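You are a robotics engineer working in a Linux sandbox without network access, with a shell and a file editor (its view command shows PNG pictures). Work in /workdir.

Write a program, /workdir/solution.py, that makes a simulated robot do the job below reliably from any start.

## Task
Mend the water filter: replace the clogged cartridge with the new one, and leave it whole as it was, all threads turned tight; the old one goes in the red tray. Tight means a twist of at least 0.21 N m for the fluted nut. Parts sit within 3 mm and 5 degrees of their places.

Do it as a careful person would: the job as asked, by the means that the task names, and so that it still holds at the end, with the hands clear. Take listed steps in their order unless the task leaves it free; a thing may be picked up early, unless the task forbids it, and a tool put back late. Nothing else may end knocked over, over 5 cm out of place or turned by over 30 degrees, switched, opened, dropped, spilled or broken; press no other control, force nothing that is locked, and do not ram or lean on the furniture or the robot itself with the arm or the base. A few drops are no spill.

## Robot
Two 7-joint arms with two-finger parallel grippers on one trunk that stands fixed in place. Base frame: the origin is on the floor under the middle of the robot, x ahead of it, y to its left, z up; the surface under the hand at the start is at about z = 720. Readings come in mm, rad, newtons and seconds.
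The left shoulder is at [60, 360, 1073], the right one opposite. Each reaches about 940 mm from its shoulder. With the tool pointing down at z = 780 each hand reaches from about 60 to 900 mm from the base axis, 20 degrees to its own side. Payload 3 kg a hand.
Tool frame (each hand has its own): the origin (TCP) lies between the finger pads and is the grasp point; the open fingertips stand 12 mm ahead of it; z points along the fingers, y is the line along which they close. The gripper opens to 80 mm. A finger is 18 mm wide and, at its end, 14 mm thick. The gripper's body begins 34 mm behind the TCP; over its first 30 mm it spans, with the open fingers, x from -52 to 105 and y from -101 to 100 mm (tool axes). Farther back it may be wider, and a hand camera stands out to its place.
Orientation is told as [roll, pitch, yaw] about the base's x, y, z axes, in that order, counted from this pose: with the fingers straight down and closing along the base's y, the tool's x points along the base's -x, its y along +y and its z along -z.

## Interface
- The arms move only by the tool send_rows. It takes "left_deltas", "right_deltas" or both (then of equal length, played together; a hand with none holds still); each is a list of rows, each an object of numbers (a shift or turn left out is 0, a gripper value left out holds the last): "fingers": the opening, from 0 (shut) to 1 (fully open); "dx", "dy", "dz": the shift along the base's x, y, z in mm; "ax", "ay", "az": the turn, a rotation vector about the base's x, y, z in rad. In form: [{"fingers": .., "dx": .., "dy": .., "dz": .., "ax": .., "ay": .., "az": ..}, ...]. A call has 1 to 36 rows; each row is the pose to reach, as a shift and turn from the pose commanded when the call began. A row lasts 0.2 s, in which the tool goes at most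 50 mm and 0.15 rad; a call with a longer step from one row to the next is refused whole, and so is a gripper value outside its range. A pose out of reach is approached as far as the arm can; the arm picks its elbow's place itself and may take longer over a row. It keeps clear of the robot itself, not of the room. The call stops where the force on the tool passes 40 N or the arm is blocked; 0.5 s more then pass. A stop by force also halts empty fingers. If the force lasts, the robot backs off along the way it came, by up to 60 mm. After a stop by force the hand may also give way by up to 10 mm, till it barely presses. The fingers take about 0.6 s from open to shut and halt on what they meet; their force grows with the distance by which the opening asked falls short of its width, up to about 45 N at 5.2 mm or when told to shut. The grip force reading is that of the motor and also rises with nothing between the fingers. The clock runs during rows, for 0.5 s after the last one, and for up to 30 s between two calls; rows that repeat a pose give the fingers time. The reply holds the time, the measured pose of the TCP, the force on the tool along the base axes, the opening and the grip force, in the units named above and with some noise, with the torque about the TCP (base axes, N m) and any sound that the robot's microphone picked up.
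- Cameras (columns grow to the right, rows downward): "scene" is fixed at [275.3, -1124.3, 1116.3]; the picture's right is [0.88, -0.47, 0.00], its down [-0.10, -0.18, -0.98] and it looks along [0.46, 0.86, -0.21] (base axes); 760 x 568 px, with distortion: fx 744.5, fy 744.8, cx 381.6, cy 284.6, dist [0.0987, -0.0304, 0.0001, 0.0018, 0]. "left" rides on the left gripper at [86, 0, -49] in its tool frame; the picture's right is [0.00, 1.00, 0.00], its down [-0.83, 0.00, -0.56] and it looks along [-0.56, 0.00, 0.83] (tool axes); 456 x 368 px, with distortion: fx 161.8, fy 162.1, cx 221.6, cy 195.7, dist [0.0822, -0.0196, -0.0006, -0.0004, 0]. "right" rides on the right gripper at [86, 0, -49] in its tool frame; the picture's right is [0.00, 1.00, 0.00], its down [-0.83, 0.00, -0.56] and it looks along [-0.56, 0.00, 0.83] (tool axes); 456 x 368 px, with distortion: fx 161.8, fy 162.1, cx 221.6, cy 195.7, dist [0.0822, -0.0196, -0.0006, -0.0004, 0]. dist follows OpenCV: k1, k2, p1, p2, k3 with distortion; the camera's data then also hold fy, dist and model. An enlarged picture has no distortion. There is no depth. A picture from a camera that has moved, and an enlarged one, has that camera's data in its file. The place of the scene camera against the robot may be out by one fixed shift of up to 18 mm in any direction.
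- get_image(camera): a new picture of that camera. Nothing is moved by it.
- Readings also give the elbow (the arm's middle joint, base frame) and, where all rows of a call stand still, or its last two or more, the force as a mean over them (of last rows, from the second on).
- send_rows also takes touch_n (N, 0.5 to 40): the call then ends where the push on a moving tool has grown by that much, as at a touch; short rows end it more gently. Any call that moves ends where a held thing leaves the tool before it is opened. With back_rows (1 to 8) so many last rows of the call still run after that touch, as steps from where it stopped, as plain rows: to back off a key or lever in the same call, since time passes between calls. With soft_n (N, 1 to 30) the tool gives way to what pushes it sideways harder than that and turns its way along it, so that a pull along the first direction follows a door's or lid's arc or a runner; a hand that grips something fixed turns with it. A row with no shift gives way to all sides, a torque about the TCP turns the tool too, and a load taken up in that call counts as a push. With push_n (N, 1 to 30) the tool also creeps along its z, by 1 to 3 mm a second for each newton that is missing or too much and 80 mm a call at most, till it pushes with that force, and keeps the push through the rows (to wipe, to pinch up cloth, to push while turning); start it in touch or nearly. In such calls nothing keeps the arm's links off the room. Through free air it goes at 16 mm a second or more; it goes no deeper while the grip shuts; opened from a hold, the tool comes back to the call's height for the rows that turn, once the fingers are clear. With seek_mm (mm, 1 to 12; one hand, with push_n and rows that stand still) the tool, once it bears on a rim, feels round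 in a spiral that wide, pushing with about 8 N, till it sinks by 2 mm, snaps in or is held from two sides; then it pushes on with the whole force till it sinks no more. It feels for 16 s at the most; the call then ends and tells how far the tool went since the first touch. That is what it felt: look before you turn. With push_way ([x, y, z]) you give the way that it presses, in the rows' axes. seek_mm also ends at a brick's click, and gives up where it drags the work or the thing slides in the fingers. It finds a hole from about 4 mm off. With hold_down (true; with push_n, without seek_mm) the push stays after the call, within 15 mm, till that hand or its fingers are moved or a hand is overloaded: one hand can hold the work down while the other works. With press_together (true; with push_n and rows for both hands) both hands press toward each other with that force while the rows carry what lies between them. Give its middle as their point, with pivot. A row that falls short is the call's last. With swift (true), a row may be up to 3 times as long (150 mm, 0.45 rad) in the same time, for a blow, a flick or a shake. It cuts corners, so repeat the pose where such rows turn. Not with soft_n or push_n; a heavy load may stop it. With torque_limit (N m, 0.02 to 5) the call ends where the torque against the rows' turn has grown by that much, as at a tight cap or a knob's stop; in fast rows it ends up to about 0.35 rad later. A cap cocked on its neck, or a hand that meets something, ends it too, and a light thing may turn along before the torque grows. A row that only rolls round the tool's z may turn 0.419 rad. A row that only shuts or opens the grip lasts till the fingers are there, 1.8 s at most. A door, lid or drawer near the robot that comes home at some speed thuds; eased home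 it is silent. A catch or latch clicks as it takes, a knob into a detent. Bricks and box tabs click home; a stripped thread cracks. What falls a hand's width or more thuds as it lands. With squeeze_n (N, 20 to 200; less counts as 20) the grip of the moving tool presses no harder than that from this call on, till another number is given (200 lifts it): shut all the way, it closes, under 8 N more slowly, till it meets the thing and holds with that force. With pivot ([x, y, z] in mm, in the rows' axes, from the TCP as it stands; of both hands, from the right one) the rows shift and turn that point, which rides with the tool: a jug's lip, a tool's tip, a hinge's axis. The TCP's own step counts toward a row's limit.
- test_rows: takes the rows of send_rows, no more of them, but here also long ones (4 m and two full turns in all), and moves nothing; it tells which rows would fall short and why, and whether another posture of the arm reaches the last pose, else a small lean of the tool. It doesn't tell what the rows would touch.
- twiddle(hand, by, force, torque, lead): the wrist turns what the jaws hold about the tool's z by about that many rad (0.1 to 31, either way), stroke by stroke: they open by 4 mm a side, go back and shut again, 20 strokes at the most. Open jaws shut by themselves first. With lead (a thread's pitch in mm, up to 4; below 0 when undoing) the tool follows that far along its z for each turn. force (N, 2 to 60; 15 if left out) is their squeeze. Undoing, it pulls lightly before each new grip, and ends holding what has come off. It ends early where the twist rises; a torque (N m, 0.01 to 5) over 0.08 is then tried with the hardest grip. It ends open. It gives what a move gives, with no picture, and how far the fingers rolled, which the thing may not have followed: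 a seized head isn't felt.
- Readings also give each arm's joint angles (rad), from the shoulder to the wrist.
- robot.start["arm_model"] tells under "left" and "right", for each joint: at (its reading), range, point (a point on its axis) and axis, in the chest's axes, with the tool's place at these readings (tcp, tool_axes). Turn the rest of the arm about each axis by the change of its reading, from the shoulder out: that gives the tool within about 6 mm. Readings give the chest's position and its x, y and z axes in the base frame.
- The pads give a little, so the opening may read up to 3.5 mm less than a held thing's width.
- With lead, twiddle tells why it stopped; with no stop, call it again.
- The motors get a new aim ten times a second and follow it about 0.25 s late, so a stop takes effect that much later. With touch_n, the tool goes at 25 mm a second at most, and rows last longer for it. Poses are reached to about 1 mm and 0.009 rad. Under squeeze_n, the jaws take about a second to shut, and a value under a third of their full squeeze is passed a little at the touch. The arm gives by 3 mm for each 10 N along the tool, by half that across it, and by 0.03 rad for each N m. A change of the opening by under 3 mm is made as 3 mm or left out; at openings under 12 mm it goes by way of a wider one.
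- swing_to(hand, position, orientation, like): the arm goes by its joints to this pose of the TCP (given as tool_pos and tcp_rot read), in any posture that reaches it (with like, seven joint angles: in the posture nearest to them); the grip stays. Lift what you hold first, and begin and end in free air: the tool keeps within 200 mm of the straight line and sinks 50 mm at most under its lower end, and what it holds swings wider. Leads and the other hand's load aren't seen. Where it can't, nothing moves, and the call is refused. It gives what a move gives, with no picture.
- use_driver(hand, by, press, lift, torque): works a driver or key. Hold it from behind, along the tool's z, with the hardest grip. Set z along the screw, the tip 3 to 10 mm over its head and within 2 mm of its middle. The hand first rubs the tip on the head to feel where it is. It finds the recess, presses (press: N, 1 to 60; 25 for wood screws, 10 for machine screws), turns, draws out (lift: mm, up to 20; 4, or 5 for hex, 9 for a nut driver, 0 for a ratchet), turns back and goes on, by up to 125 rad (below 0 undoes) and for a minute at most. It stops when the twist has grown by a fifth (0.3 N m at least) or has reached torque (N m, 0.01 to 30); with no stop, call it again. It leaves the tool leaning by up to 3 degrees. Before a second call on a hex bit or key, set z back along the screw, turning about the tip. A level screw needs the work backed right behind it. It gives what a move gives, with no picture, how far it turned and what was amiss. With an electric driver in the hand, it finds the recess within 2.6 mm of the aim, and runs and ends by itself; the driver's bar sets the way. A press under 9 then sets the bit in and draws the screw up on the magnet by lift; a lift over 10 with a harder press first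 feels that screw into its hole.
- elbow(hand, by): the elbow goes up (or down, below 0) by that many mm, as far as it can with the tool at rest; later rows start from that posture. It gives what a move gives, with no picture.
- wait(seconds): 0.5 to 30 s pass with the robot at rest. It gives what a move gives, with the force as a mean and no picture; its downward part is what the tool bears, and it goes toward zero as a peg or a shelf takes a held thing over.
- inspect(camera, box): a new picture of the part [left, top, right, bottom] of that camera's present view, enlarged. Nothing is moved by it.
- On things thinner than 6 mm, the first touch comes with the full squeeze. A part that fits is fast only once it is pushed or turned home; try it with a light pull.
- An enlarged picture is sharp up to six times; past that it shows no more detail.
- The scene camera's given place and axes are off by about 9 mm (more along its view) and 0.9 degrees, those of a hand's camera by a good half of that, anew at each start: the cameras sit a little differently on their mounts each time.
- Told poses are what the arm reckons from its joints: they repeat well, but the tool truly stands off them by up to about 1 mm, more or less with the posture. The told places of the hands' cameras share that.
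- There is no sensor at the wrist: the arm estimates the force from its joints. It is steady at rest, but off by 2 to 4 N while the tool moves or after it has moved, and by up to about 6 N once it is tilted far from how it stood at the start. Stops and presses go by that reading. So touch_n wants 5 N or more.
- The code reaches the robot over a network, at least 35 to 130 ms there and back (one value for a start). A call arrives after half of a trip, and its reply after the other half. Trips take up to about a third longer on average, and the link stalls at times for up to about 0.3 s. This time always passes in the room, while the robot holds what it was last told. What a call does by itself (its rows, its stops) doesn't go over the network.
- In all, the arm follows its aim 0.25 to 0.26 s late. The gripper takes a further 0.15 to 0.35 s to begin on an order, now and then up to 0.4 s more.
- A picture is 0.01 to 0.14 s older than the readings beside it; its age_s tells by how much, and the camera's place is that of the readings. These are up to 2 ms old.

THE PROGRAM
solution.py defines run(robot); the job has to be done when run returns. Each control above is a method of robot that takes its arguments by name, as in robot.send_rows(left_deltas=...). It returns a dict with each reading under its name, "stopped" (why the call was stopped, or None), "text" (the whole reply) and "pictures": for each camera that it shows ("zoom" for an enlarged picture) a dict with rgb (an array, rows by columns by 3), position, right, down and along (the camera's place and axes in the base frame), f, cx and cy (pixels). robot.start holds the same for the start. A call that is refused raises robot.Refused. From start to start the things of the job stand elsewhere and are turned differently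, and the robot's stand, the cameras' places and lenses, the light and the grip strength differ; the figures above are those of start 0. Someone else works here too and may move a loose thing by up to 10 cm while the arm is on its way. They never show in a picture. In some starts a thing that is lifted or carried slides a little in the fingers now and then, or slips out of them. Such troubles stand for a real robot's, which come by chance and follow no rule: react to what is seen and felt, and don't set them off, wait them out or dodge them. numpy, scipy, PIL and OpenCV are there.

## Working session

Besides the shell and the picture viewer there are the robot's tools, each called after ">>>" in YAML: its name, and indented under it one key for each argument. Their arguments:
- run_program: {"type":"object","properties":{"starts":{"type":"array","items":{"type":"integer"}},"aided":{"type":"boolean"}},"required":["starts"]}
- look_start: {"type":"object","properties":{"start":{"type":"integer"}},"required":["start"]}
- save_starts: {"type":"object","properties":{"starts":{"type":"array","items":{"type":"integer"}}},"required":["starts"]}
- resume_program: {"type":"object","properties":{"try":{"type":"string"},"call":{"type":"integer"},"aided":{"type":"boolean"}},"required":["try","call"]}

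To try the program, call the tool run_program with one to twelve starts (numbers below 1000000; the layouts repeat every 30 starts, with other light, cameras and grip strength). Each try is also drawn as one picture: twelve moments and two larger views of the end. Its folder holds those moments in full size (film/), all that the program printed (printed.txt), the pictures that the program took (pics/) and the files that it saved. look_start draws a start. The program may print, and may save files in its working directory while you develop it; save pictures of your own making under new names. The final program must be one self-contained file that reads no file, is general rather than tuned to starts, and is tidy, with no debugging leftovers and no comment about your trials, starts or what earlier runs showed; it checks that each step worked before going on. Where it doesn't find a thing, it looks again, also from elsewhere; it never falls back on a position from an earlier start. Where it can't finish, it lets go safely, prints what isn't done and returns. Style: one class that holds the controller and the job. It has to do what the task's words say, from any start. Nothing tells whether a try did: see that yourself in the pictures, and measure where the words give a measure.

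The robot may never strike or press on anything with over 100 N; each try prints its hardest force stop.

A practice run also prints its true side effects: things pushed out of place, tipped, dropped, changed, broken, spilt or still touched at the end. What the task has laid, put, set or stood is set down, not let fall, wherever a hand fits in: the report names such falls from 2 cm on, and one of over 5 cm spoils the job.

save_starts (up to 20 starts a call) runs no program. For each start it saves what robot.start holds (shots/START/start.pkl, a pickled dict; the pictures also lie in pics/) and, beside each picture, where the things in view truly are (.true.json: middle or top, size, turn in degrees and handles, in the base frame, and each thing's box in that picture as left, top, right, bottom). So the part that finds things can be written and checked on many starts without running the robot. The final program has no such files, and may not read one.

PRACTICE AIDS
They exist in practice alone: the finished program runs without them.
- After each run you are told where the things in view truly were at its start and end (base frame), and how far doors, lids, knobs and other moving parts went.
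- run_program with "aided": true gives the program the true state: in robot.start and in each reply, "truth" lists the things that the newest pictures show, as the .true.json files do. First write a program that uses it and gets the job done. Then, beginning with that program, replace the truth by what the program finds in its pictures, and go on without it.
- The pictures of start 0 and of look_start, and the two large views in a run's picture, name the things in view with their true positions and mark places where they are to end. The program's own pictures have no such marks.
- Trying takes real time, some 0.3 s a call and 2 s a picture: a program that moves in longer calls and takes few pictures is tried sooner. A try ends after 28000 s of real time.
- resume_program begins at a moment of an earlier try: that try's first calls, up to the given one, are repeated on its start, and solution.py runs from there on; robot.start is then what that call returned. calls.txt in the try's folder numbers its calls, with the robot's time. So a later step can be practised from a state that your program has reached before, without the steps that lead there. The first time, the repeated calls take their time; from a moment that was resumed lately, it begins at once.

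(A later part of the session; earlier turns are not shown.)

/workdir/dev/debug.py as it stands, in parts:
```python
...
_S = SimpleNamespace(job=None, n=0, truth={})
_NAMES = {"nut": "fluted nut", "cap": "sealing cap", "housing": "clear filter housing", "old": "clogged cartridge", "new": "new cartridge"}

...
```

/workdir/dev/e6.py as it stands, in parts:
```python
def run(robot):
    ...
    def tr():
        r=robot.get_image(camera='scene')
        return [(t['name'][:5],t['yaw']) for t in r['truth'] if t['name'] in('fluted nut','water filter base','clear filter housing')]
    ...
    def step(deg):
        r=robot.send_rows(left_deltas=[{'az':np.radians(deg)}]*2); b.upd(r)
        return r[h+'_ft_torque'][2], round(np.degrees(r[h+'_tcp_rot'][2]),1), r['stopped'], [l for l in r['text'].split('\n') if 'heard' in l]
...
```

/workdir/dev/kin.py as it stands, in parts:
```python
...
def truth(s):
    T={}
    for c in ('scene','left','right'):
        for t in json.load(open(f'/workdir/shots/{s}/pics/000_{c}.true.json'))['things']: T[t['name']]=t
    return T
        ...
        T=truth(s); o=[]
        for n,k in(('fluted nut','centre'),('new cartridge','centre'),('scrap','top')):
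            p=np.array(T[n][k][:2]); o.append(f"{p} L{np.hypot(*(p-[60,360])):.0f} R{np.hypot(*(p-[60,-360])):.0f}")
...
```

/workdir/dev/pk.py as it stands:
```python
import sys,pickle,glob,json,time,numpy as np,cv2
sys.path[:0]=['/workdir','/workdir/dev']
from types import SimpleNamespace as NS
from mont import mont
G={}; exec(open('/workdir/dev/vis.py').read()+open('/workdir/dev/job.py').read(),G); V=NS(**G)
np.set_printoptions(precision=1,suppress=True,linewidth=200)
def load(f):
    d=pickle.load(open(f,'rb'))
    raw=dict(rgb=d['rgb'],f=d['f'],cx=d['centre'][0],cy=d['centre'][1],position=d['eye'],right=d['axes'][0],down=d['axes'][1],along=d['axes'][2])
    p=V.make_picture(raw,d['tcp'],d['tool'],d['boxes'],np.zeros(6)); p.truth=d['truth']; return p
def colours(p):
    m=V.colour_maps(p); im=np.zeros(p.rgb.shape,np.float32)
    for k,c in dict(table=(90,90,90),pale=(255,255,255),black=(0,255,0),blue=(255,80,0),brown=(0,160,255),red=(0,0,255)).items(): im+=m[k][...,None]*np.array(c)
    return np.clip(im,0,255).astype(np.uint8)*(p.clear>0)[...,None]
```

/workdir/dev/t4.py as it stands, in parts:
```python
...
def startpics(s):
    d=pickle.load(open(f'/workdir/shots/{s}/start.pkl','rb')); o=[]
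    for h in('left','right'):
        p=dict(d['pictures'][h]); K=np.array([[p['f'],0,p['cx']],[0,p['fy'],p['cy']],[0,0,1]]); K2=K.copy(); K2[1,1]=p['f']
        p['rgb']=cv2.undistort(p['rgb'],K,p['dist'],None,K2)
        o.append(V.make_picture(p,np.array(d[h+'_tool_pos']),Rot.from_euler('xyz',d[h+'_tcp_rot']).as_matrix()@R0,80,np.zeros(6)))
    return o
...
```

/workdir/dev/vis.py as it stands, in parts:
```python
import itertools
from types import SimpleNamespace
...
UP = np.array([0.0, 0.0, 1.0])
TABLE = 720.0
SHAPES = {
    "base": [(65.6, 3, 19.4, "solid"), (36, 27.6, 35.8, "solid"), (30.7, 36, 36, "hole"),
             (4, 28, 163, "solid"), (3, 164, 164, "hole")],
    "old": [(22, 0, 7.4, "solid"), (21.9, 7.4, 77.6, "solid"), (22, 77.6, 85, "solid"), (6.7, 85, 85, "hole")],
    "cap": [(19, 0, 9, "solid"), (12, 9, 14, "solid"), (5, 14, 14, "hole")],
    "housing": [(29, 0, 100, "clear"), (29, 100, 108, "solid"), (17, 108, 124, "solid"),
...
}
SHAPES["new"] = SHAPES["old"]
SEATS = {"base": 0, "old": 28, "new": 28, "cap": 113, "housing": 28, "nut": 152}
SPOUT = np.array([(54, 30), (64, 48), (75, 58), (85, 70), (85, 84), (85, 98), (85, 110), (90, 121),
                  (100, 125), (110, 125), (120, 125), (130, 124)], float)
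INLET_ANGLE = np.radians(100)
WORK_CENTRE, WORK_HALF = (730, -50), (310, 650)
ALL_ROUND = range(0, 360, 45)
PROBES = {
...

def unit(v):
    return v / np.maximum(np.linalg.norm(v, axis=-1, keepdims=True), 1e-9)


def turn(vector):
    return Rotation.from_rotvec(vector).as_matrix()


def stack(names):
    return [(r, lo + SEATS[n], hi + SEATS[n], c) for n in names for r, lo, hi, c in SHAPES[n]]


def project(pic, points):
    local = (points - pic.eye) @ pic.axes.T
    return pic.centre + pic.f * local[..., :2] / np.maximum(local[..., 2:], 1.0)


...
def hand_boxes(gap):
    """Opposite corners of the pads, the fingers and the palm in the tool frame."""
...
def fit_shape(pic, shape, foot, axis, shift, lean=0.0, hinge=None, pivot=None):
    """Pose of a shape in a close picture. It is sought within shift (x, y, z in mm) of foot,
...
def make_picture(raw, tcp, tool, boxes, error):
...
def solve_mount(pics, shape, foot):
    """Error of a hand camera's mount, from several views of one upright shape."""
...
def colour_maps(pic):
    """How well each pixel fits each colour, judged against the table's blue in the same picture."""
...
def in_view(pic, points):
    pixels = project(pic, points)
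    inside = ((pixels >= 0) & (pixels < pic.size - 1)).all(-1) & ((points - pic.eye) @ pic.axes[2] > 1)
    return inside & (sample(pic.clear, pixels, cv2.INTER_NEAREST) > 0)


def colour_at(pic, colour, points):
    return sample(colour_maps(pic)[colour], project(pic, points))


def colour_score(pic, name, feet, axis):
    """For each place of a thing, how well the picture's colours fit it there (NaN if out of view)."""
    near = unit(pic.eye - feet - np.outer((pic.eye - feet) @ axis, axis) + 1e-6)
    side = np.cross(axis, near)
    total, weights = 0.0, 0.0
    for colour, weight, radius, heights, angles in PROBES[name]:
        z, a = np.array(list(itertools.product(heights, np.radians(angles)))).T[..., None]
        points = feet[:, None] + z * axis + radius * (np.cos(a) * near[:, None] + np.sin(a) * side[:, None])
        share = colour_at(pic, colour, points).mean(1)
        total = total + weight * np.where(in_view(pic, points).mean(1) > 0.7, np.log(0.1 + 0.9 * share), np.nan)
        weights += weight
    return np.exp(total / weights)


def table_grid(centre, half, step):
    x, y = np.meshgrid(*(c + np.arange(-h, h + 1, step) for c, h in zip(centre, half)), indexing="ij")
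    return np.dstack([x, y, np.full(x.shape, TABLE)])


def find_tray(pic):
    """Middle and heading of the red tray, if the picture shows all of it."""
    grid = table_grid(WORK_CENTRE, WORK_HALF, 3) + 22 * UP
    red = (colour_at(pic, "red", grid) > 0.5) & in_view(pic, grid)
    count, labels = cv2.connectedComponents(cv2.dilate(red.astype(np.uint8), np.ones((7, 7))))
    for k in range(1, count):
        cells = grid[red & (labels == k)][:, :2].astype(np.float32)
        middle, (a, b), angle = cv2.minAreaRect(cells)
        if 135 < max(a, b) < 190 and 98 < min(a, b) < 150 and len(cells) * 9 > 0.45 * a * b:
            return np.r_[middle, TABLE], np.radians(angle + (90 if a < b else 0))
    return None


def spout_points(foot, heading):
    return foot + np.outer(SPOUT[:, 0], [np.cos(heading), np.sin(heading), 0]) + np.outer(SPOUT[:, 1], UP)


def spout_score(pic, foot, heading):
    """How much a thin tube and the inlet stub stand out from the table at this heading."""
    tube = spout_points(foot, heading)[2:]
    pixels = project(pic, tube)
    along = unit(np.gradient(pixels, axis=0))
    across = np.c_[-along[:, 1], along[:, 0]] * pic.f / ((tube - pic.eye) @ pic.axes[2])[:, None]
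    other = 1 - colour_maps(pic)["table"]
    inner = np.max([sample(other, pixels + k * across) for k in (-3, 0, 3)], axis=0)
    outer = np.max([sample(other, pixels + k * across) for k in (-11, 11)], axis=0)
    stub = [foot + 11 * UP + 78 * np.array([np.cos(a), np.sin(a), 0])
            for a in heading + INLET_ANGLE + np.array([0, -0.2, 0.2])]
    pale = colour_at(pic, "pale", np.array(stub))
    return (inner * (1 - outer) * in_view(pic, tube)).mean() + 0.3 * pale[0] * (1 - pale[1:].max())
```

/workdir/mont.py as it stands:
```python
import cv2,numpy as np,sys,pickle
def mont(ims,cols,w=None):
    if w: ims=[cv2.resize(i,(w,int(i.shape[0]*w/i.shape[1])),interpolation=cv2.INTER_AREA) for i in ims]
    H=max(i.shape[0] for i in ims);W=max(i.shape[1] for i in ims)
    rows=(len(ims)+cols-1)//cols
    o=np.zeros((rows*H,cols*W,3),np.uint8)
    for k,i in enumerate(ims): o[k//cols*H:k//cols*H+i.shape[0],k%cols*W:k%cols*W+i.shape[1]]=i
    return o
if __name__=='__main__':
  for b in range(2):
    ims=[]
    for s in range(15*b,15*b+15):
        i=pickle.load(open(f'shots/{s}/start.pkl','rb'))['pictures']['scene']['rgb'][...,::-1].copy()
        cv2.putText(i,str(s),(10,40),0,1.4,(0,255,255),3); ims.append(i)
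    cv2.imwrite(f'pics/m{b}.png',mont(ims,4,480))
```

View /workdir/pics/v.png

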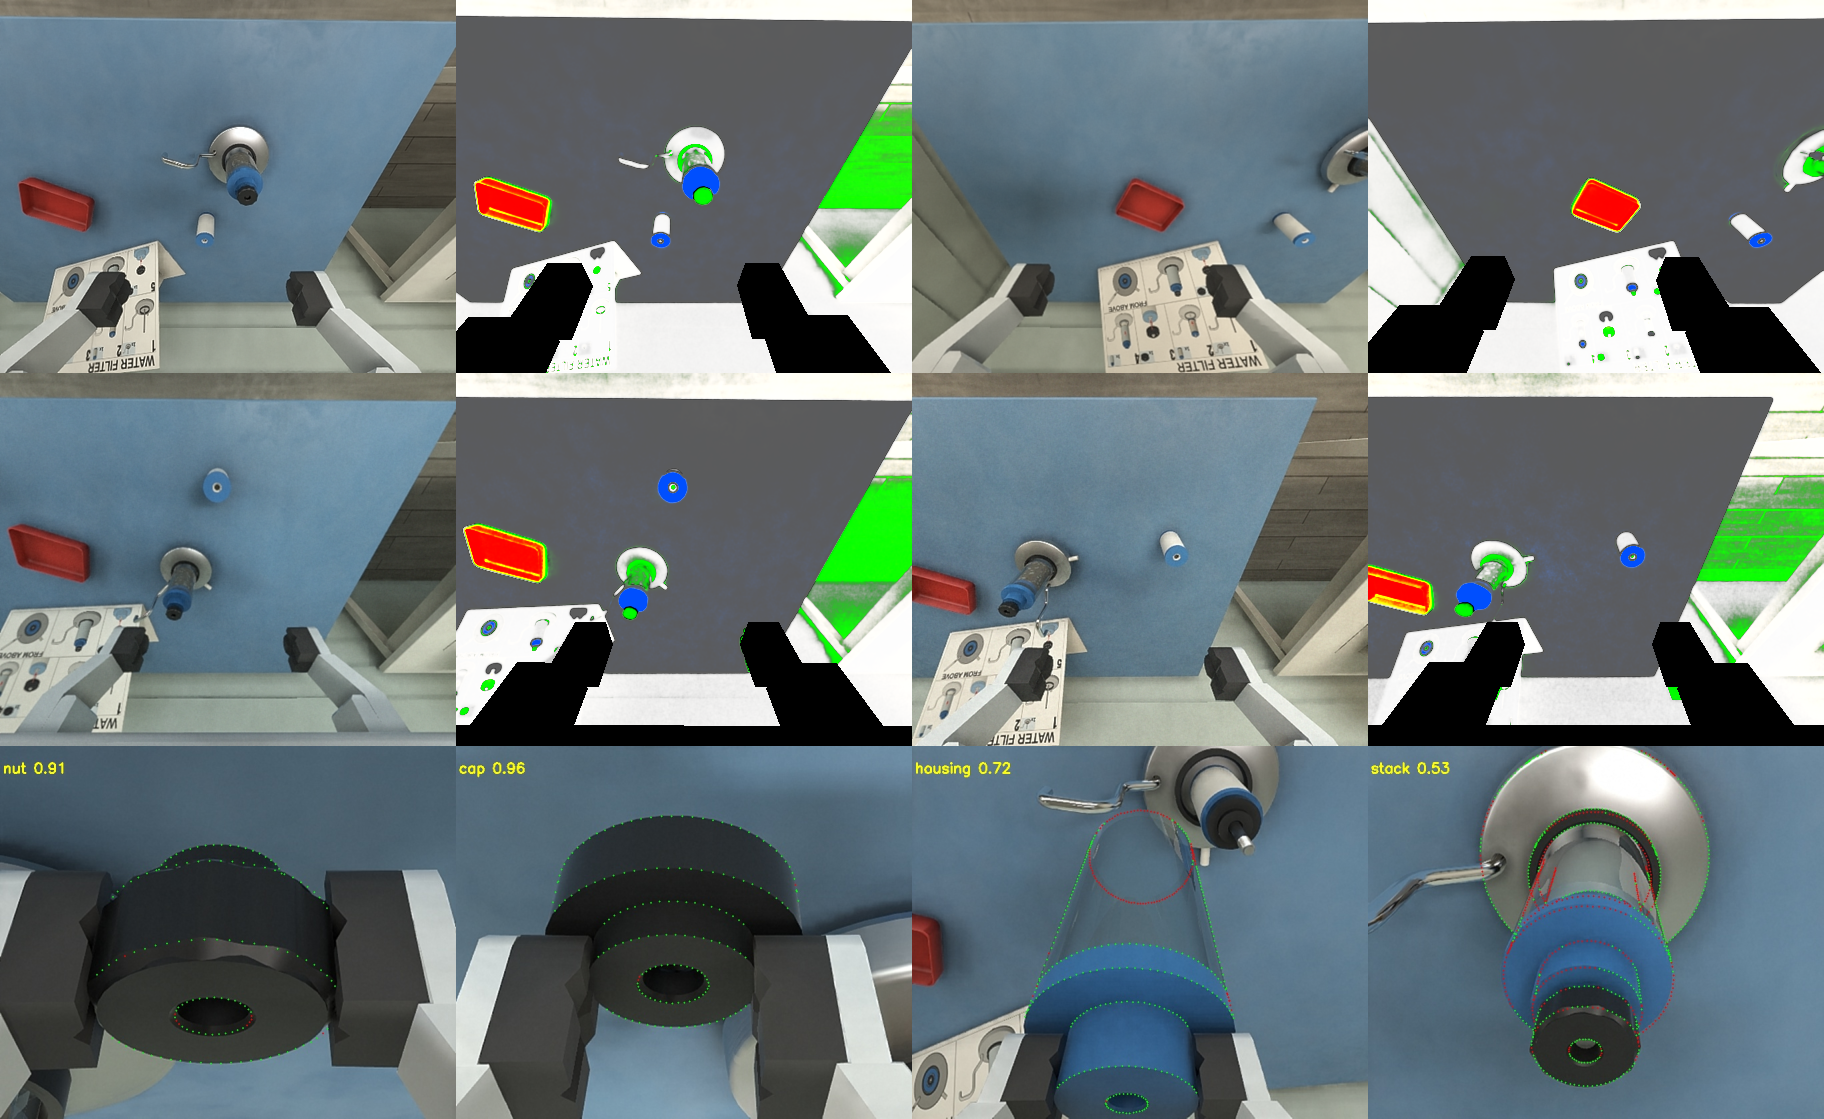

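```bash
cd /workdir/dev && cp job.py job_v1.py && cp vis.py vis_v1.py && python - <<'E'
s=open('vis.py').read()
a=s.index("ALL_ROUND = range"); b=s.index("\n\ndef unit")
s=s[:a]+'''# The colours that give a part away, the area (mm^2) that they cover, and their place along its axis.
MARKS = {"nut": (["black"], 800, 10), "cap": (["black"], 1200, 6), "housing": (["blue"], 2300, 111),
         "old": (["brown", "blue"], 3000, 45), "new": (["pale", "blue"], 3300, 45)}
'''+s[b:]
a=s.index("def colour_score"); b=s.index("def table_grid")
s=s[:a]+'''def colour_share(pic, colour, points):
    """The share of the points in view, in each row of points, that have the colour."""
    seen = in_view(pic, points)
    return (colour_at(pic, colour, points) * seen).sum(-1) / np.maximum(seen.sum(-1), points.shape[-2] / 2)


def disc_score(pic, feet):
    """For each place, how well the picture shows the near side of the filter's pale disc there."""
    toward = np.arctan2(*(pic.eye - feet).T[1::-1])
    rim = level(toward[:, None] + np.radians(np.arange(-120, 121, 20)))
    return (colour_share(pic, "pale", feet[:, None] + 53 * rim + 23 * UP)
            * colour_share(pic, "table", feet[:, None] + 80 * rim + 5 * UP))


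def at_height(pic, pixel, z):
    ray = np.r_[(pixel - pic.centre) / pic.f, 1] @ pic.axes
    return pic.eye + ray * (z - pic.eye[2]) / min(ray[2], -0.05)


def patches(pic, name, balls):
    """Likelihood and middle pixel of each patch that may be the part; the balls hide known things."""
    colours, area, _ = MARKS[name]
    maps, known = colour_maps(pic), np.zeros_like(pic.clear)
    sphere = unit(np.array([v for v in itertools.product((-1, 0, 1), repeat=3) if any(v)], float))
    for *middle, radius in balls[(balls[:, :3] - pic.eye) @ pic.axes[2] > 60]:
        cv2.fillConvexPoly(known, cv2.convexHull(project(pic, middle + (radius + 3) * sphere).astype(np.int32)), 1)
    mask = (sum(maps[colour] for colour in colours) > 0.5) & (pic.clear > 0) & (known == 0)
    mask = cv2.morphologyEx(mask.astype(np.uint8), cv2.MORPH_CLOSE, np.ones((3, 3)))
    count, labels, stats, middles = cv2.connectedComponentsWithStats(
        cv2.morphologyEx(mask, cv2.MORPH_OPEN, np.ones((3, 3))))
    ground = np.maximum(np.maximum(maps["table"], maps["red"]), 0.7 * known)
    found = []
    for k in range(1, count):
        sight = at_height(pic, middles[k], TABLE + 25) - pic.eye
        scale = sight @ pic.axes[2] / pic.f
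        size = stats[k, cv2.CC_STAT_AREA] * scale ** 2 * (unit(sight) @ pic.axes[2])
        if 0.15 < size / area < 4:
            distance = scale * cv2.distanceTransform((labels != k).astype(np.uint8), cv2.DIST_L2, 3)
            around = ground[(distance > 6) & (distance < 24)].mean()
            if around > 0.4:
                found.append((around * np.exp(-np.log(size / area) ** 2 / 1.5), middles[k]))
    return sorted(found, key=lambda patch: -patch[0])


def resting_axes(name):
    """The ways a part can come to rest: its axis, and how far round the vertical that may be off."""
    axes = [(UP, 0.0)] + ([] if name in CARTRIDGES else [(-UP, 0.0)])
    for slope in (0, np.pi / 4) if name == "nut" else (0,):
        for heading in np.radians(np.arange(-75, 90 if name in CARTRIDGES else 270, 30)):
            axes.append((np.cos(slope) * level(heading) + np.sin(slope) * UP, 0.27))
    return axes


def depth_below(name, axis):
    """How far a part's lowest point lies under its foot."""
    across = np.hypot(*axis[:2])
    return max(r * across - z * axis[2] for r, lo, hi, _ in SHAPES[name] for z in (lo, hi))


def fit_patch(pic, name, pixel, floor):
    """The resting pose of a part that fits best where its patch of colour lies."""
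    station, fits = MARKS[name][2], []
    for axis, spread in resting_axes(name):
        anchor = at_height(pic, pixel, floor + depth_below(name, axis) + station * axis[2])
        fit = fit_shape(pic, SHAPES[name], anchor - station * axis, axis, (13, 13, 3), spread, UP, anchor)
        fit.axis = np.r_[np.hypot(*axis[:2]) * unit(fit.axis[:2]), axis[2]]
        fits.append(fit)
    return max(fits, key=lambda fit: fit.score)


'''+s[b:]
s=s.replace('''def turn(vector):''','''def level(heading):
    return np.stack([np.cos(heading), np.sin(heading), 0 * heading], -1)


def turn(vector):''')
s=s.replace('SHAPES["new"] = SHAPES["old"]\n','SHAPES["new"] = SHAPES["old"]\nCARTRIDGES = ("old", "new")\n')
s=s.replace('''        if 135 < max(a, b) < 190 and 98 < min(a, b) < 150 and len(cells) * 9 > 0.45 * a * b:
''','''        corners = np.c_[cv2.boxPoints((middle, (a + 6, b + 6), angle)), np.full(4, TABLE + 22)]
        if 135 < max(a, b) < 190 and 98 < min(a, b) < 150 and in_view(pic, corners).all():
''')
s=s.replace("np.outer(SPOUT[:, 0], [np.cos(heading), np.sin(heading), 0])","np.outer(SPOUT[:, 0], level(heading))")
s=s.replace('''    stub = [foot + 11 * UP + 78 * np.array([np.cos(a), np.sin(a), 0])
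            for a in heading + INLET_ANGLE + np.array([0, -0.2, 0.2])]
    pale = colour_at(pic, "pale", np.array(stub))
''','''    pale = colour_at(pic, "pale", foot + 11 * UP + 78 * level(heading + INLET_ANGLE + np.array([0, -0.2, 0.2])))
''')
open('vis.py','w').write(s)
E
cat > job.py <<'E'


SIDES = {"left": 1, "right": -1}
FINGERS_DOWN = np.diag([-1.0, 1.0, -1.0])
ROW_TIME = 0.2
ROD_TOP = 164.0
THREAD_START = 159.5
THREAD_PITCH = 1.25
TIGHTENING_TORQUE = 0.42
CRUISE = TABLE + 178
TRAY_FLOOR = 4.0
LABELS = {"nut": "fluted nut", "housing": "housing", "cap": "sealing cap",
          "old": "clogged cartridge", "new": "new cartridge"}
STEPS = [("nut", "table"), ("housing", "table"), ("cap", "table"), ("old", "tray"),
         ("new", "rod"), ("cap", "rod"), ("housing", "rod"), ("nut", "rod")]

# Standing, a part is held with the fingertips `tips` over its foot, where it is `width` wide. Lying, it is
# carried at `balance` along its axis, and stood up by its `end` (place and width). The hand's pitches
# (degrees) are those for the rod, for the table, and for setting the part down after standing it up.
GRIPS = {
    "nut": SimpleNamespace(tips=3, width=30, play=18, balance=11, end=(17, 30), rod=[0], table=[0, 25], stood=[32]),
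    "cap": SimpleNamespace(tips=10, width=24, play=8, balance=4.5, end=(15, 38), rod=[0], table=[0], stood=[32]),
    "housing": SimpleNamespace(tips=109.5, width=34, play=18, balance=72, end=(124, 34),
                               rod=[0, 10, 20], table=[0, 10, 20, 30], stood=[32, 45, 55]),
    "old": SimpleNamespace(tips=62, width=44, play=18, balance=42, end=(77, 44),
                           rod=[45, 40], table=[0, 15, 25, 35, 40, 45], stood=[32, 40, 45]),
}
GRIPS["new"] = GRIPS["old"]

# Where both hands look from for an overview: how far ahead, and how far to the left for each.
OVERVIEWS = [(640, (200, -250)), (720, (60, -100)), (560, (380, -450))]
# The hand's offset from the filter (outward, sideways, up), its pitch and its spin (degrees).
CALIBRATION_VIEWS = [((-20, 35, 235), 0, -70), ((-10, 0, 205), 0, 0), ((-20, -30, 235), 0, 80),
                     ((-30, 0, 240), 0, 150), ((-30, 0, 260), 0, 0), ((-45, 30, 230), 40, 0)]
# Boxes in the tool frame: palm, palm's back, cable box, camera and flange.
HAND_BULK = [((-23, -102, -50), (23, 102, -34)), ((-32, -102, -105), (32, 102, -50)),
             ((-52, -25, -95), (0, 25, -55)), ((30, -22, -100), (114, 22, -58)), ((-55, -55, -260), (55, 55, -105))]
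# Balls along the forearm: distance back from the wrist, offset toward the trunk, and radius.
FOREARM = np.array([(0, 0, 58), (0, 78, 56), (60, 92, 42), (120, 80, 44), (180, 45, 56), (240, 0, 62), (310, 0, 62)])


def attitude(heading, pitch, spin):
    """Tool axes (columns) of a hand spun about its fingers, pitched outward and then turned to heading."""
    angles = np.stack(np.broadcast_arrays(spin, -pitch, heading), -1)
    return Rotation.from_euler("zyz", angles).as_matrix() @ FINGERS_DOWN


def from_shoulder(hand, point):
    return point - np.array([60.0, 360.0 * SIDES[hand], 1073.0])


def bearing(hand, point):
    offset = from_shoulder(hand, point)
    return np.arctan2(offset[..., 1], offset[..., 0])


def beside(hand, point, offset):
    """A point shifted outward from the hand's shoulder, to the left of that line, and upward."""
    heading = bearing(hand, point)
    return point + offset[0] * level(heading) + offset[1] * level(heading + np.pi / 2) + offset[2] * UP


def tool_at(hand, tcp, angles):
    """The fingers always stay in the upright plane through the shoulder, which keeps the arm in it too."""
    return attitude(bearing(hand, tcp), *angles)


def wound(hand, spin):
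    """The same spin, counted the way that the last joint can reach it."""
    middle = -SIDES[hand] * np.pi / 4
    return middle + (spin - middle + np.pi) % (2 * np.pi) - np.pi


def arm_posture(hand, tcp, pitch):
    """The wrist's place, the direction up the forearm, and the reach (mm) left outward and inward."""
    upper, fore = 326.6, 392.8
    wrist = beside(hand, tcp, (-207 * np.sin(pitch) - 88 * np.cos(pitch), 0, 207 * np.cos(pitch) - 88 * np.sin(pitch)))
    stretch = np.linalg.norm(from_shoulder(hand, wrist), axis=-1)
    at_wrist = np.arccos(np.clip((fore ** 2 + stretch ** 2 - upper ** 2) / (2 * fore * stretch), -1, 1))
    slope = np.arcsin(from_shoulder(hand, wrist)[..., 2] / stretch) - at_wrist - 0.21
    back = -np.cos(slope)[..., None] * level(bearing(hand, tcp)) - np.sin(slope)[..., None] * UP
    bend = pitch - np.pi / 2 - slope
    return wrist, back, upper + fore - stretch, np.minimum(stretch - 330, 450 * (0.576 - bend))


def hand_bulk(opening):
    return np.sort(np.array(hand_boxes(opening)[1:] + HAND_BULK), axis=1)


def hand_hang(angles, opening):
    """How far the hand's lowest point lies under the TCP."""
    return -(hand_bulk(opening) * attitude(0.0, *angles)[2]).min(1).sum(1).min()


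def arm_room(hand, tcp, angles, opening, balls):
    """For each TCP, the distance (mm) from hand and forearm to the nearest ball (x, y, z, radius)."""
    local = (balls[:, :3] - tcp[:, None]) @ tool_at(hand, tcp, angles)
    gaps = [np.linalg.norm(local - np.clip(local, low, high), axis=2) for low, high in hand_bulk(opening)]
    wrist, back, _, _ = arm_posture(hand, tcp, angles[0])
    inward = level(bearing(hand, tcp) - SIDES[hand] * np.pi / 2)
    gaps += [np.linalg.norm(balls[:, :3] - (wrist + along * back + aside * inward)[:, None], axis=2) - radius - 8
             for along, aside, radius in FOREARM]
    return (np.min(gaps, axis=0) - balls[:, 3]).min(1)


def size_of(name):
    return max(ring[0] for ring in SHAPES[name]), max(ring[2] for ring in SHAPES[name])


def balls_along(points, radius):
    return np.c_[points, np.full(len(points), radius)]


def part_balls(name, foot, axis):
    radius, height = size_of(name)
    inset = min(radius, height) / 2
    return balls_along(foot + np.outer(np.linspace(inset, height - inset, int(height // 25) + 1), axis), radius)


def foot_offset(name, axis):
    """From the spot on the floor under a resting part's balance point to its foot."""
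    return np.r_[-GRIPS[name].balance * axis[:2], depth_below(name, axis)]


def grip_point(name, axis, pitch):
    """The TCP's offset from a resting part's spot, and the part's width there. Here x points outward."""
    grip, diameter = GRIPS[name], 2 * size_of(name)[0]
    if abs(axis[2]) > 0.9:
        tips, width = (grip.tips, grip.width) if axis[2] > 0 else (4, diameter)
        return np.array([-6.5 * np.sin(pitch), 0, tips + 12 * np.cos(pitch) + 9 * abs(np.sin(pitch))]), width
    station, width = grip.end if pitch < 0 else (grip.balance, diameter)
    return foot_offset(name, axis) + station * axis + (3.5 + 12 * max(pitch, 0)) * UP, width


def opening_for(name, width):
    return width + (GRIPS[name].play if width == GRIPS[name].width else 18)


class FilterRepair:
    """Takes the water filter apart, swaps its cartridge and builds it up again.

    A step that goes wrong raises RuntimeError; the job then takes stock afresh and tries again.
    A hand's angles are its pitch (outward from straight down) and its spin about the fingers.
    """

    def __init__(self, robot):
        self.robot = robot
        self.reading = dict(robot.start)
        self.lenses = {hand: self.read_lens(hand) for hand in SIDES}
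        self.mount_errors = {hand: np.zeros(6) for hand in SIDES}
        self.grid = table_grid(WORK_CENTRE, WORK_HALF, 5)
        self.bare = self.base = self.spout = self.tray = self.held = self.working = None
        self.stack = ["base", "old", "cap", "housing", "nut"]
        self.parts = {}
        self.placed = {}

    # ---- Moving ----

    def call(self, control, **arguments):
        reply = getattr(self.robot, control)(**arguments)
        self.reading.update(reply)
        return reply

    def pose(self, hand):
        rotation = Rotation.from_euler("xyz", self.reading[f"{hand}_tcp_rot"]).as_matrix()
        return np.array(self.reading[f"{hand}_tool_pos"], float), rotation @ FINGERS_DOWN

    def gap(self, hand):
        return self.reading[f"{hand}_finger_gap"]

    def angles(self, hand):
        position, tool = self.pose(hand)
        local = turn(-bearing(hand, position) * UP) @ tool
        joints = self.reading[f"{hand}_joint angles"]
        spin, rough = np.arctan2(-local[1, 0], local[1, 1]), SIDES[hand] * (joints[6] + joints[4] * np.cos(joints[5]))
        return np.array([np.arctan2(local[0, 2], -local[2, 2]), spin + 2 * np.pi * round((rough - spin) / (2 * np.pi))])

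    def glide(self, hand, goal, angles=None, speed=150, opening=None, **limits):
        """Moves in a straight line. Returns why the move was stopped, or None."""
        (start, tool), first = self.pose(hand), self.angles(hand)
        swing = np.zeros(2) if angles is None else angles - first
        askew = Rotation.from_matrix(tool @ tool_at(hand, start, first).T).as_rotvec()
        sweep = np.linalg.norm(swing) + abs(bearing(hand, goal) - bearing(hand, start)) + np.linalg.norm(askew)
        count = int(max(np.linalg.norm(goal - start) / (speed * ROW_TIME), sweep / 0.13)) + 1
        for batch in np.array_split(np.arange(1, count + 1) / count, int(max(count / 35, sweep / 2.6)) + 1):
            position, tool = self.pose(hand)
            rows = []
            for share in [*batch, batch[-1]]:
                tcp = start + share * (goal - start)
                turned = tool if angles is None else turn((1 - share) * askew) @ tool_at(hand, tcp, first + share * swing)
                step = np.r_[tcp - position, Rotation.from_matrix(turned @ tool.T).as_rotvec()]
                rows.append(dict(zip(("dx", "dy", "dz", "ax", "ay", "az"), step.tolist())))
            if opening is not None:
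                rows[0]["fingers"] = opening / 80
            stopped = self.call("send_rows", **{f"{hand}_deltas": rows}, **limits)["stopped"]
            if stopped:
                return stopped
        return None

    def move(self, hand, goal, angles=None, speed=150, opening=None, within=5.0):
        """A move through free air, corrected until the hand is there."""
        for _ in range(3):
            stopped = self.glide(hand, goal, angles, speed, opening)
            if stopped or "leant on" in self.reading["text"]:
                raise RuntimeError(f"a move of the {hand} hand failed ({stopped or 'the arm met something'})")
            miss = np.linalg.norm(self.pose(hand)[0] - goal)
            if miss < within:
                break
        if miss > max(within, 3.0):
            raise RuntimeError(f"the {hand} hand fell short of its goal")

    def feel_down(self, hand, goal, beyond, speed=15):
        """Lowers the hand to goal, or a little beyond, until it touches. Returns its height over goal."""
        for force in (6, 10):
            stopped = self.glide(hand, goal - beyond * UP, speed=speed, touch_n=force)
            height = self.pose(hand)[0][2] - goal[2]
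            if height < 2 or "left the tool" in (stopped or ""):
                break
        return height

    def set_fingers(self, hand, opening, **limits):
        self.call("send_rows", **{f"{hand}_deltas": [{"fingers": opening / 80}] * 2}, **limits)

    def carries(self, hand):
        return self.held is not None and self.held.grip.hand == hand

    def cruise_height(self, hand, angles):
        """Height at which the hand and its load pass over everything."""
        hang = hand_hang(angles, 80)
        if self.carries(hand):
            tool = attitude(0.0, *angles)
            hang = max(hang, depth_below(self.held.name, tool @ self.held.axis) - tool[2] @ self.held.foot)
        return CRUISE + hang

    def pulled_in(self, hand, goal, angles):
        """The goal, drawn toward the shoulder as far as the arm's length requires."""
        while arm_posture(hand, goal, angles[0])[2] < 5 and np.hypot(*from_shoulder(hand, goal)[:2]) > 400:
            goal = beside(hand, goal, (-2, 0, 0))
        return goal

    def rise(self, hand, height, speed=80):
        position = self.pose(hand)[0]
        if position[2] < height - 1:
            self.move(hand, self.pulled_in(hand, np.r_[position[:2], height], self.angles(hand)), speed=speed)

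    def travel(self, hand, goal, angles, opening=None):
        """Up, across and down, with the other hand out of the way."""
        if self.working not in (None, hand):
            self.park(self.working)
        self.working = hand
        goal, now = self.pulled_in(hand, goal, angles), self.angles(hand)
        if np.linalg.norm((goal - self.pose(hand)[0])[:2]) > 10 or np.abs(now - angles).max() > 0.1:
            height = max(self.cruise_height(hand, now), self.cruise_height(hand, angles))
            self.rise(hand, height)
            self.move(hand, self.pulled_in(hand, np.r_[goal[:2], max(goal[2], height)], angles), angles, opening=opening)
            if goal[2] > height:
                return
        self.move(hand, goal, angles, speed=100, opening=opening)

    def park(self, hand):
        """Draws a hand back, high over its own side. A load keeps its attitude."""
        self.working = hand
        pitch = self.angles(hand)[0] if self.carries(hand) else 0.0
        self.travel(hand, np.array([520.0 + 100 * max(pitch, 0), 400.0 * SIDES[hand], 1080.0]), np.array([pitch, 0.0]))
        self.working = None

    # ---- Looking ----

    def read_lens(self, hand):
        """A hand camera's data, with its told place in the tool frame."""
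        raw = self.call("get_image", camera=hand)["pictures"][hand]
        tcp, tool = self.pose(hand)
        return SimpleNamespace(
            eye=(raw["position"] - tcp) @ tool, axes=np.array([raw["right"], raw["down"], raw["along"]]) @ tool,
            f=raw["f"], centre=np.array([raw["cx"], raw["cy"]]), bend=raw.get("dist", [0, 0])[:2],
            size=np.array(raw["rgb"].shape[1::-1]))

    def frame(self, hand, tcp, tool, middle, radius):
        """The box round a ball in the camera's view, or None if its middle is out of view."""
        lens = self.lenses[hand]
        local = lens.axes @ ((middle - tcp) @ tool - lens.eye) - self.mount_errors[hand][:3]
        if local[2] < 0.45 * np.linalg.norm(local):
            return None
        slope = local[:2] / local[2]
        square = slope @ slope
        pixel = lens.centre + lens.f * slope * (1 + lens.bend[0] * square + lens.bend[1] * square ** 2)
        if (pixel < 5).any() or (pixel > lens.size - 5).any():
            return None
        half = np.minimum(lens.size / lens.size[1] * max(30, lens.f * radius / local[2]), lens.size / 2)
        pixel = np.clip(pixel, half, lens.size - half)
        return [int(round(v)) for v in np.r_[pixel - half, pixel + half]]

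    def look(self, hand, middle=None, radius=None, mask_load=True):
        """An undistorted picture of a ball, or of the camera's whole view."""
        box = [0, 0, *self.lenses[hand].size.tolist()]
        if middle is not None:
            box = self.frame(hand, *self.pose(hand), middle, radius) or box
        raw = self.call("inspect", camera=hand, box=box)["pictures"]["zoom"]
        boxes = hand_boxes(self.gap(hand))
        if self.carries(hand) and mask_load:
            radius, height = size_of(self.held.name)
            ends = self.held.foot + np.outer([0, height], self.held.axis)
            spread = radius * np.sqrt(np.maximum(1 - self.held.axis ** 2, 0)) + 1
            boxes.append((ends.min(0) - spread, ends.max(0) + spread))
        return make_picture(raw, *self.pose(hand), boxes, self.mount_errors[hand])

    def overview(self, view):
        """Pictures from high up by the free hands. They show where the table is bare and where the tray is."""
        ahead, pics = view[0], []
        for hand, aside in zip(SIDES, view[1]):
            if not self.carries(hand):
                self.travel(hand, np.array([ahead, aside, 1060.0]), np.zeros(2), opening=80)
                pics.append(self.look(hand))
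        seen = np.array([in_view(pic, self.grid) for pic in pics])
        bare = (seen & np.array([colour_at(pic, "table", self.grid) > 0.5 for pic in pics])).any(0)
        self.bare = bare if self.bare is None else np.where(seen.any(0), bare, self.bare)
        trays = [(np.linalg.norm(tray[0] - pic.eye), tray) for pic in pics for tray in [find_tray(pic)] if tray]
        if trays:
            self.tray = min(trays, key=lambda entry: entry[0])[1]
        return pics

    def nearer_hand(self, point):
        free = [hand for hand in SIDES if not self.carries(hand)]
        return min(free, key=lambda hand: np.linalg.norm(from_shoulder(hand, point)))

    def find_base(self):
        """Finds the filter's foot and the heading of its spout."""
        feet = self.grid.reshape(-1, 3)
        for view in OVERVIEWS:
            scores = np.max([disc_score(pic, feet) for pic in self.overview(view)], axis=0)
            while scores.max() > 0.45:
                foot = feet[scores.argmax()]
                scores[np.linalg.norm(feet - foot, axis=1) < 60] = 0
                hand = self.nearer_hand(foot)
                self.travel(hand, beside(hand, foot, (-20, 0, 290)), np.zeros(2), opening=80)
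                fit = fit_shape(self.look(hand, foot + 95 * UP, 95), stack(self.stack), foot, UP, (25, 25, 12))
                if fit.score > 0.4:
                    self.base = np.r_[fit.foot[:2], TABLE]
                    pic = self.look(hand, fit.foot + 60 * UP, 170)
                    self.spout = max(np.radians(np.arange(-180, 180, 2)), key=lambda a: spout_score(pic, fit.foot, a))
                    return
        raise RuntimeError("the filter was not found")

    def calibrate(self, hand):
        """Finds the error of a hand's camera, and the filter's exact place, from views all round it."""
        pics, middle = [], self.base + 130 * UP
        for offset, pitch, spin in CALIBRATION_VIEWS:
            angles = np.radians([pitch, -SIDES[hand] * spin])
            goal = self.pulled_in(hand, beside(hand, self.base, offset), angles)
            if self.frame(hand, goal, tool_at(hand, goal, angles), middle, 66):
                self.travel(hand, goal, angles, opening=80)
                pics.append(self.look(hand, middle, 66))
        error, foot, scores = solve_mount(pics, stack(self.stack), self.base)
        if np.median(scores) < 0.5:
            raise RuntimeError(f"the {hand} camera could not be calibrated")
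        self.mount_errors[hand], self.base = error, np.r_[foot[:2], TABLE]

    def sight_base(self, hand):
        """The filter's foot, from where the hand is."""
        pic = self.look(hand, self.base + 95 * UP, 80)
        fit = fit_shape(pic, stack(self.stack), self.base, UP, (8, 8, 1))
        if fit.score < 0.38:
            raise RuntimeError("the filter is not as it was left")
        self.base = np.r_[fit.foot[:2], TABLE]
        return fit.foot

    def view_rod(self, hand, angles):
        self.travel(hand, beside(hand, self.base, (-55 * np.sin(angles[0]), 0, ROD_TOP + 50)), angles, opening=80)
        return self.sight_base(hand)

    def sight_on_rod(self, hand, name, low, high):
        """A part's foot on the rod, between two heights over the filter's foot; None if it isn't there."""
        radius, height = size_of(name)
        foot, play = self.base + (low + high) / 2 * UP, (high - low) / 2
        pic = self.look(hand, foot + height / 2 * UP, np.hypot(radius, 0.6 * (height / 2 + play)) + 6)
        fit = fit_shape(pic, SHAPES[name], foot, UP, (3, 3, play))
        return fit.foot if fit.score > 0.5 else None

    def top_of(self, name, part):
        return part.spot[2] + depth_below(name, part.axis) + depth_below(name, -part.axis)

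    def note(self, name, foot, axis):
        self.parts[name] = SimpleNamespace(spot=foot - foot_offset(name, axis), axis=axis)

    def sight_part(self, hand, name, angles):
        """Takes a close look at a loose part and corrects its place. Forgets the part if it is gone."""
        part, (radius, height) = self.parts[name], size_of(name)
        above = self.top_of(name, part) + hand_hang(angles, 80) + 25
        self.travel(hand, np.r_[part.spot[:2], above], angles, opening=80)
        foot = part.spot + foot_offset(name, part.axis)
        middle = foot + height / 2 * part.axis
        pic = self.look(hand, middle, np.hypot(radius, height / 2) + 12)
        lying = abs(part.axis[2]) < 0.9
        fit = fit_shape(pic, SHAPES[name], foot, part.axis, (8, 8, 2), 0.1 * lying, UP, middle)
        if fit.score < 0.55:
            del self.parts[name]
            raise RuntimeError(f"the {LABELS[name]} is not where it was")
        self.note(name, fit.foot, np.r_[np.hypot(*part.axis[:2]) * unit(fit.axis[:2]), part.axis[2]])

    def identify(self, name, point):
        """Looks from near by at a patch of the part's colours, and notes the part if it is that."""
        hand = self.nearer_hand(point)
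        self.travel(hand, np.r_[beside(hand, point, (-15, 0, 0))[:2], CRUISE + 15], np.zeros(2), opening=80)
        wide = self.look(hand, point, 130)
        near = [pixel for _, pixel in patches(wide, name, self.known_balls(name))
                if np.linalg.norm(at_height(wide, pixel, point[2]) - point) < 110]
        for pixel in near[:2]:
            middle = at_height(wide, pixel, TABLE + size_of(name)[1] / 2)
            pic = self.look(hand, middle, 0.75 * size_of(name)[1] + 25)
            on_disc = np.hypot(*(middle - self.base)[:2]) < 62
            fit = fit_patch(pic, name, project(pic, middle), TABLE + (SEATS["old"] if on_disc else 1))
            if fit.score > 0.58:
                self.note(name, fit.foot, fit.axis)
                return True
        return False

    def search(self, name):
        """Finds a part whose place is not known: on the rod if it may have fallen there, else on the table."""
        if len(self.stack) == {"cap": 2, "housing": 3, "nut": 4}.get(name, 1):
            hand = self.nearer_hand(self.base)
            self.travel(hand, beside(hand, self.base, (-40, 0, ROD_TOP + 135)), np.zeros(2), opening=80)
            if self.sight_on_rod(hand, name, SEATS[name] - 3, ROD_TOP) is not None:
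                self.stack.append(name)
                return
        tried = []
        for view in OVERVIEWS:
            leads = [(likelihood, at_height(pic, pixel, TABLE + 25)) for pic in self.overview(view)
                     for likelihood, pixel in patches(pic, name, self.known_balls(name))]
            for _, point in sorted(leads, key=lambda lead: -lead[0])[:4]:
                if np.linalg.norm(point - self.base) < 700 and all(np.linalg.norm(point - old) > 15 for old in tried):
                    tried.append(point)
                    if self.identify(name, point):
                        return
        raise RuntimeError(f"the {LABELS[name]} was not found")

    def gauge_load(self, angles):
        """Measures how the part sits in the fingers. Returns the angles that make up for its lean."""
        held, hand = self.held, self.held.grip.hand
        radius, height = size_of(held.name)
        tcp, tool = self.pose(hand)
        foot, axis = tcp + tool @ held.foot, tool @ held.axis
        pic = self.look(hand, foot + height / 2 * axis, np.hypot(radius, height / 2) + 8, mask_load=False)
        for shift, lean in (((3, 3, 4), 0.06), ((5, 5, 12), 0.4)):
            fit = fit_shape(pic, SHAPES[held.name], foot, axis, shift, lean, pic.tool[:, 1], pic.tcp)
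            if fit.score > 0.55:
                held.foot, held.axis = (fit.foot - pic.tcp) @ pic.tool, fit.axis @ pic.tool
                break
        lean = np.arctan2(np.cross(held.taken_axis, held.axis)[1], held.taken_axis @ held.axis)
        return angles + [lean * np.cos(angles[1]), 0]

    # ---- Planning ----

    def known_balls(self, skip):
        """Balls that stand for the rod, what is on it, and the loose parts but one."""
        balls = [balls_along(self.base + np.outer([40, 75, 110, 135, 158], UP), 7),
                 balls_along(self.base + 25 * level(np.radians(np.arange(0, 360, 45))) + 27 * UP, 12)]
        balls += [part_balls(name, self.base + SEATS[name] * UP, UP) for name in self.stack[1:]]
        if skip in CARTRIDGES:
            balls.append(self.base_balls())
        balls += [part_balls(name, part.spot + foot_offset(name, part.axis), part.axis)
                  for name, part in self.parts.items() if name != skip]
        return np.vstack(balls)

    def base_balls(self):
        rim = self.base + 50 * level(np.radians(np.arange(0, 360, 24))) + 12 * UP
        inlet = self.base + 80 * level(self.spout + INLET_ANGLE) + 11 * UP
        return np.vstack([balls_along(rim, 17), np.r_[inlet, 10], balls_along(spout_points(self.base, self.spout), 7)])

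    def in_tray(self, offsets):
        middle, heading = self.tray
        return middle + np.array(offsets) @ level(heading + np.array([0, np.pi / 2]))

    def obstacles(self, skip, at_rod):
        """Balls for all that the arm has to stay clear of. At the rod, that and what is on it don't count."""
        rim = [(x, y) for x in np.linspace(-72, 72, 9) for y in (-52, 52)]
        rim += [(x, y) for x in (-72, 72) for y in np.linspace(-34, 34, 5)]
        known = self.known_balls(skip)
        if at_rod:
            known = known[np.linalg.norm((known[:, :3] - self.base)[:, :2], axis=1) > 1]
        return np.vstack([known, self.base_balls(), balls_along(self.in_tray(rim) + 23 * UP, 8)])

    def margins(self, hand, name, spots, axis, angles, at_rod=False):
        """The reach and room (mm, 30 at most) left to a hand that holds a part at each of the spots."""
        offset, width = grip_point(name, axis, angles[0])
        tcp, opening = beside(hand, spots, offset), opening_for(name, width)
        outer, inner = np.minimum(arm_posture(hand, tcp, angles[0])[2:],
                                  arm_posture(hand, tcp + (CRUISE - spots[:, 2:]) * UP, angles[0])[2:])
        floor = 15 * (offset[2] - hand_hang(angles, opening))
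        margins = np.minimum(np.minimum(3 * (outer - 3), inner), min(floor, 30))
        open_ = margins > 0
        if open_.any():
            room = arm_room(hand, tcp[open_], angles, opening, self.obstacles(name, at_rod))
            margins[open_] = np.minimum(margins[open_], room)
        return margins - 2 * abs(angles[1]) * (margins > 10)

    def grips(self, name, part):
        """The ways to take a part as it rests, each with the hand's angles at which it can then be set down."""
        settings, on_rod = GRIPS[name], name in self.stack
        for hand in SIDES:
            axis = part.axis @ turn(bearing(hand, part.spot) * UP)
            flat, heading, ways = abs(axis[2]) > 0.9, np.arctan2(axis[1], axis[0]), []
            for pitch in np.radians(settings.rod if on_rod else settings.table if axis[2] > 0.9 else [0, 15, 28]):
                if flat:
                    spins = np.radians([0, 30, -30, 60, -60, 90, -90, -150 * SIDES[hand]] if pitch == 0 else [0])
                    ways += [((pitch, spin), [(pitch, end) for end in spins], axis) for spin in spins]
                    continue
                across = np.arctan2(axis[1], axis[0] * np.cos(pitch) + axis[2] * np.sin(pitch))
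                for half in (0, np.pi):
                    start = (pitch, wound(hand, across + half))
                    if abs(start[1] + SIDES[hand] * np.pi / 4) < 2.7:
                        ways.append((start, [start], axis) if pitch else
                                    (start, [(0, wound(hand, half))], axis @ turn(heading * UP)))
            if axis[2] < 0.9 and (flat or abs(heading) < 0.12):
                swing = min(np.arccos(axis[2]), np.pi / 2)
                ways += [((end - swing, 0), [(end, 0)], level(0.0) if flat else UP) for end in np.radians(settings.stood)]
            for start, ends, then in ways:
                margin = self.margins(hand, name, part.spot[None], axis, start, on_rod)[0]
                if margin > 0:
                    yield SimpleNamespace(hand=hand, start=np.array(start), ends=ends, axis=then, margin=margin)

    def final_spots(self, name, site):
        """Where a part may end on the rod or in the tray, and how good each place is."""
        if site == "rod":
            return self.base[None] + SEATS[name] * UP, np.zeros(1)
        shifts = list(itertools.product((-34, -17, 0, 17, 34), (-14, 0, 14)))
        return self.in_tray(shifts) + TRAY_FLOOR * UP, -0.25 * np.linalg.norm(shifts, axis=1)

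    def parking_spots(self, name, axis):
        """Bare places for a part, and how good each is: roomy, near, and out of the cartridges' way."""
        radius, height = size_of(name)
        bare = cv2.morphologyEx(self.bare.astype(np.uint8), cv2.MORPH_CLOSE, np.ones((3, 3)))
        space = 5 * cv2.distanceTransform(np.pad(bare, 1), cv2.DIST_L2, 3)[1:-1, 1:-1][::3, ::3].ravel()
        spots, balls = self.grid[::3, ::3].reshape(-1, 3), self.obstacles(name, False)
        space = np.minimum(space, (np.linalg.norm(spots[:, None, :2] - balls[:, :2], axis=2) - balls[:, 3]).min(1))
        space -= radius if abs(axis[2]) > 0.9 else max(radius, GRIPS[name].balance)
        distance = np.linalg.norm(spots - self.base, axis=1)
        usable = (space > 8) & (distance < 700)
        spots, worth = spots[usable], (0.5 * np.minimum(space, 60) - 0.04 * distance)[usable]
        if name not in CARTRIDGES and self.placed.get("new") != "rod":
            places = [self.base + SEATS["old"] * UP] + [self.parts[n].spot for n in CARTRIDGES if n in self.parts]
            angles, room = np.radians([45, 0]), np.full(len(spots), 30.0)
            balls = (spots[:, None] + part_balls(name, np.zeros(3), UP)[-1:, :3])[:, 0]
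            for hand, place in itertools.product(SIDES, places):
                tcp = beside(hand, place[None], grip_point("new", UP, angles[0])[0])
                if arm_posture(hand, tcp, angles[0])[2] > 0:
                    room = np.minimum(room, [arm_room(hand, tcp, angles, 62, np.r_[ball, radius][None])[0]
                                             if np.linalg.norm(ball - place) < 450 else 30 for ball in balls])
            worth += room
        return spots, worth

    def onward(self, hand, name, spots, axis):
        """The margin of the move that would follow if a part were set down at each of the spots."""
        settings, best = GRIPS[name], np.full(len(spots), -1.0)
        if axis[2] > 0.9:
            site = "tray" if name == "old" else "rod"
            for taker, pitch in itertools.product(SIDES, np.radians(settings.table if name == "old" else settings.rod)):
                there = self.margins(taker, name, self.final_spots(name, site)[0], UP, (pitch, 0), site == "rod").max()
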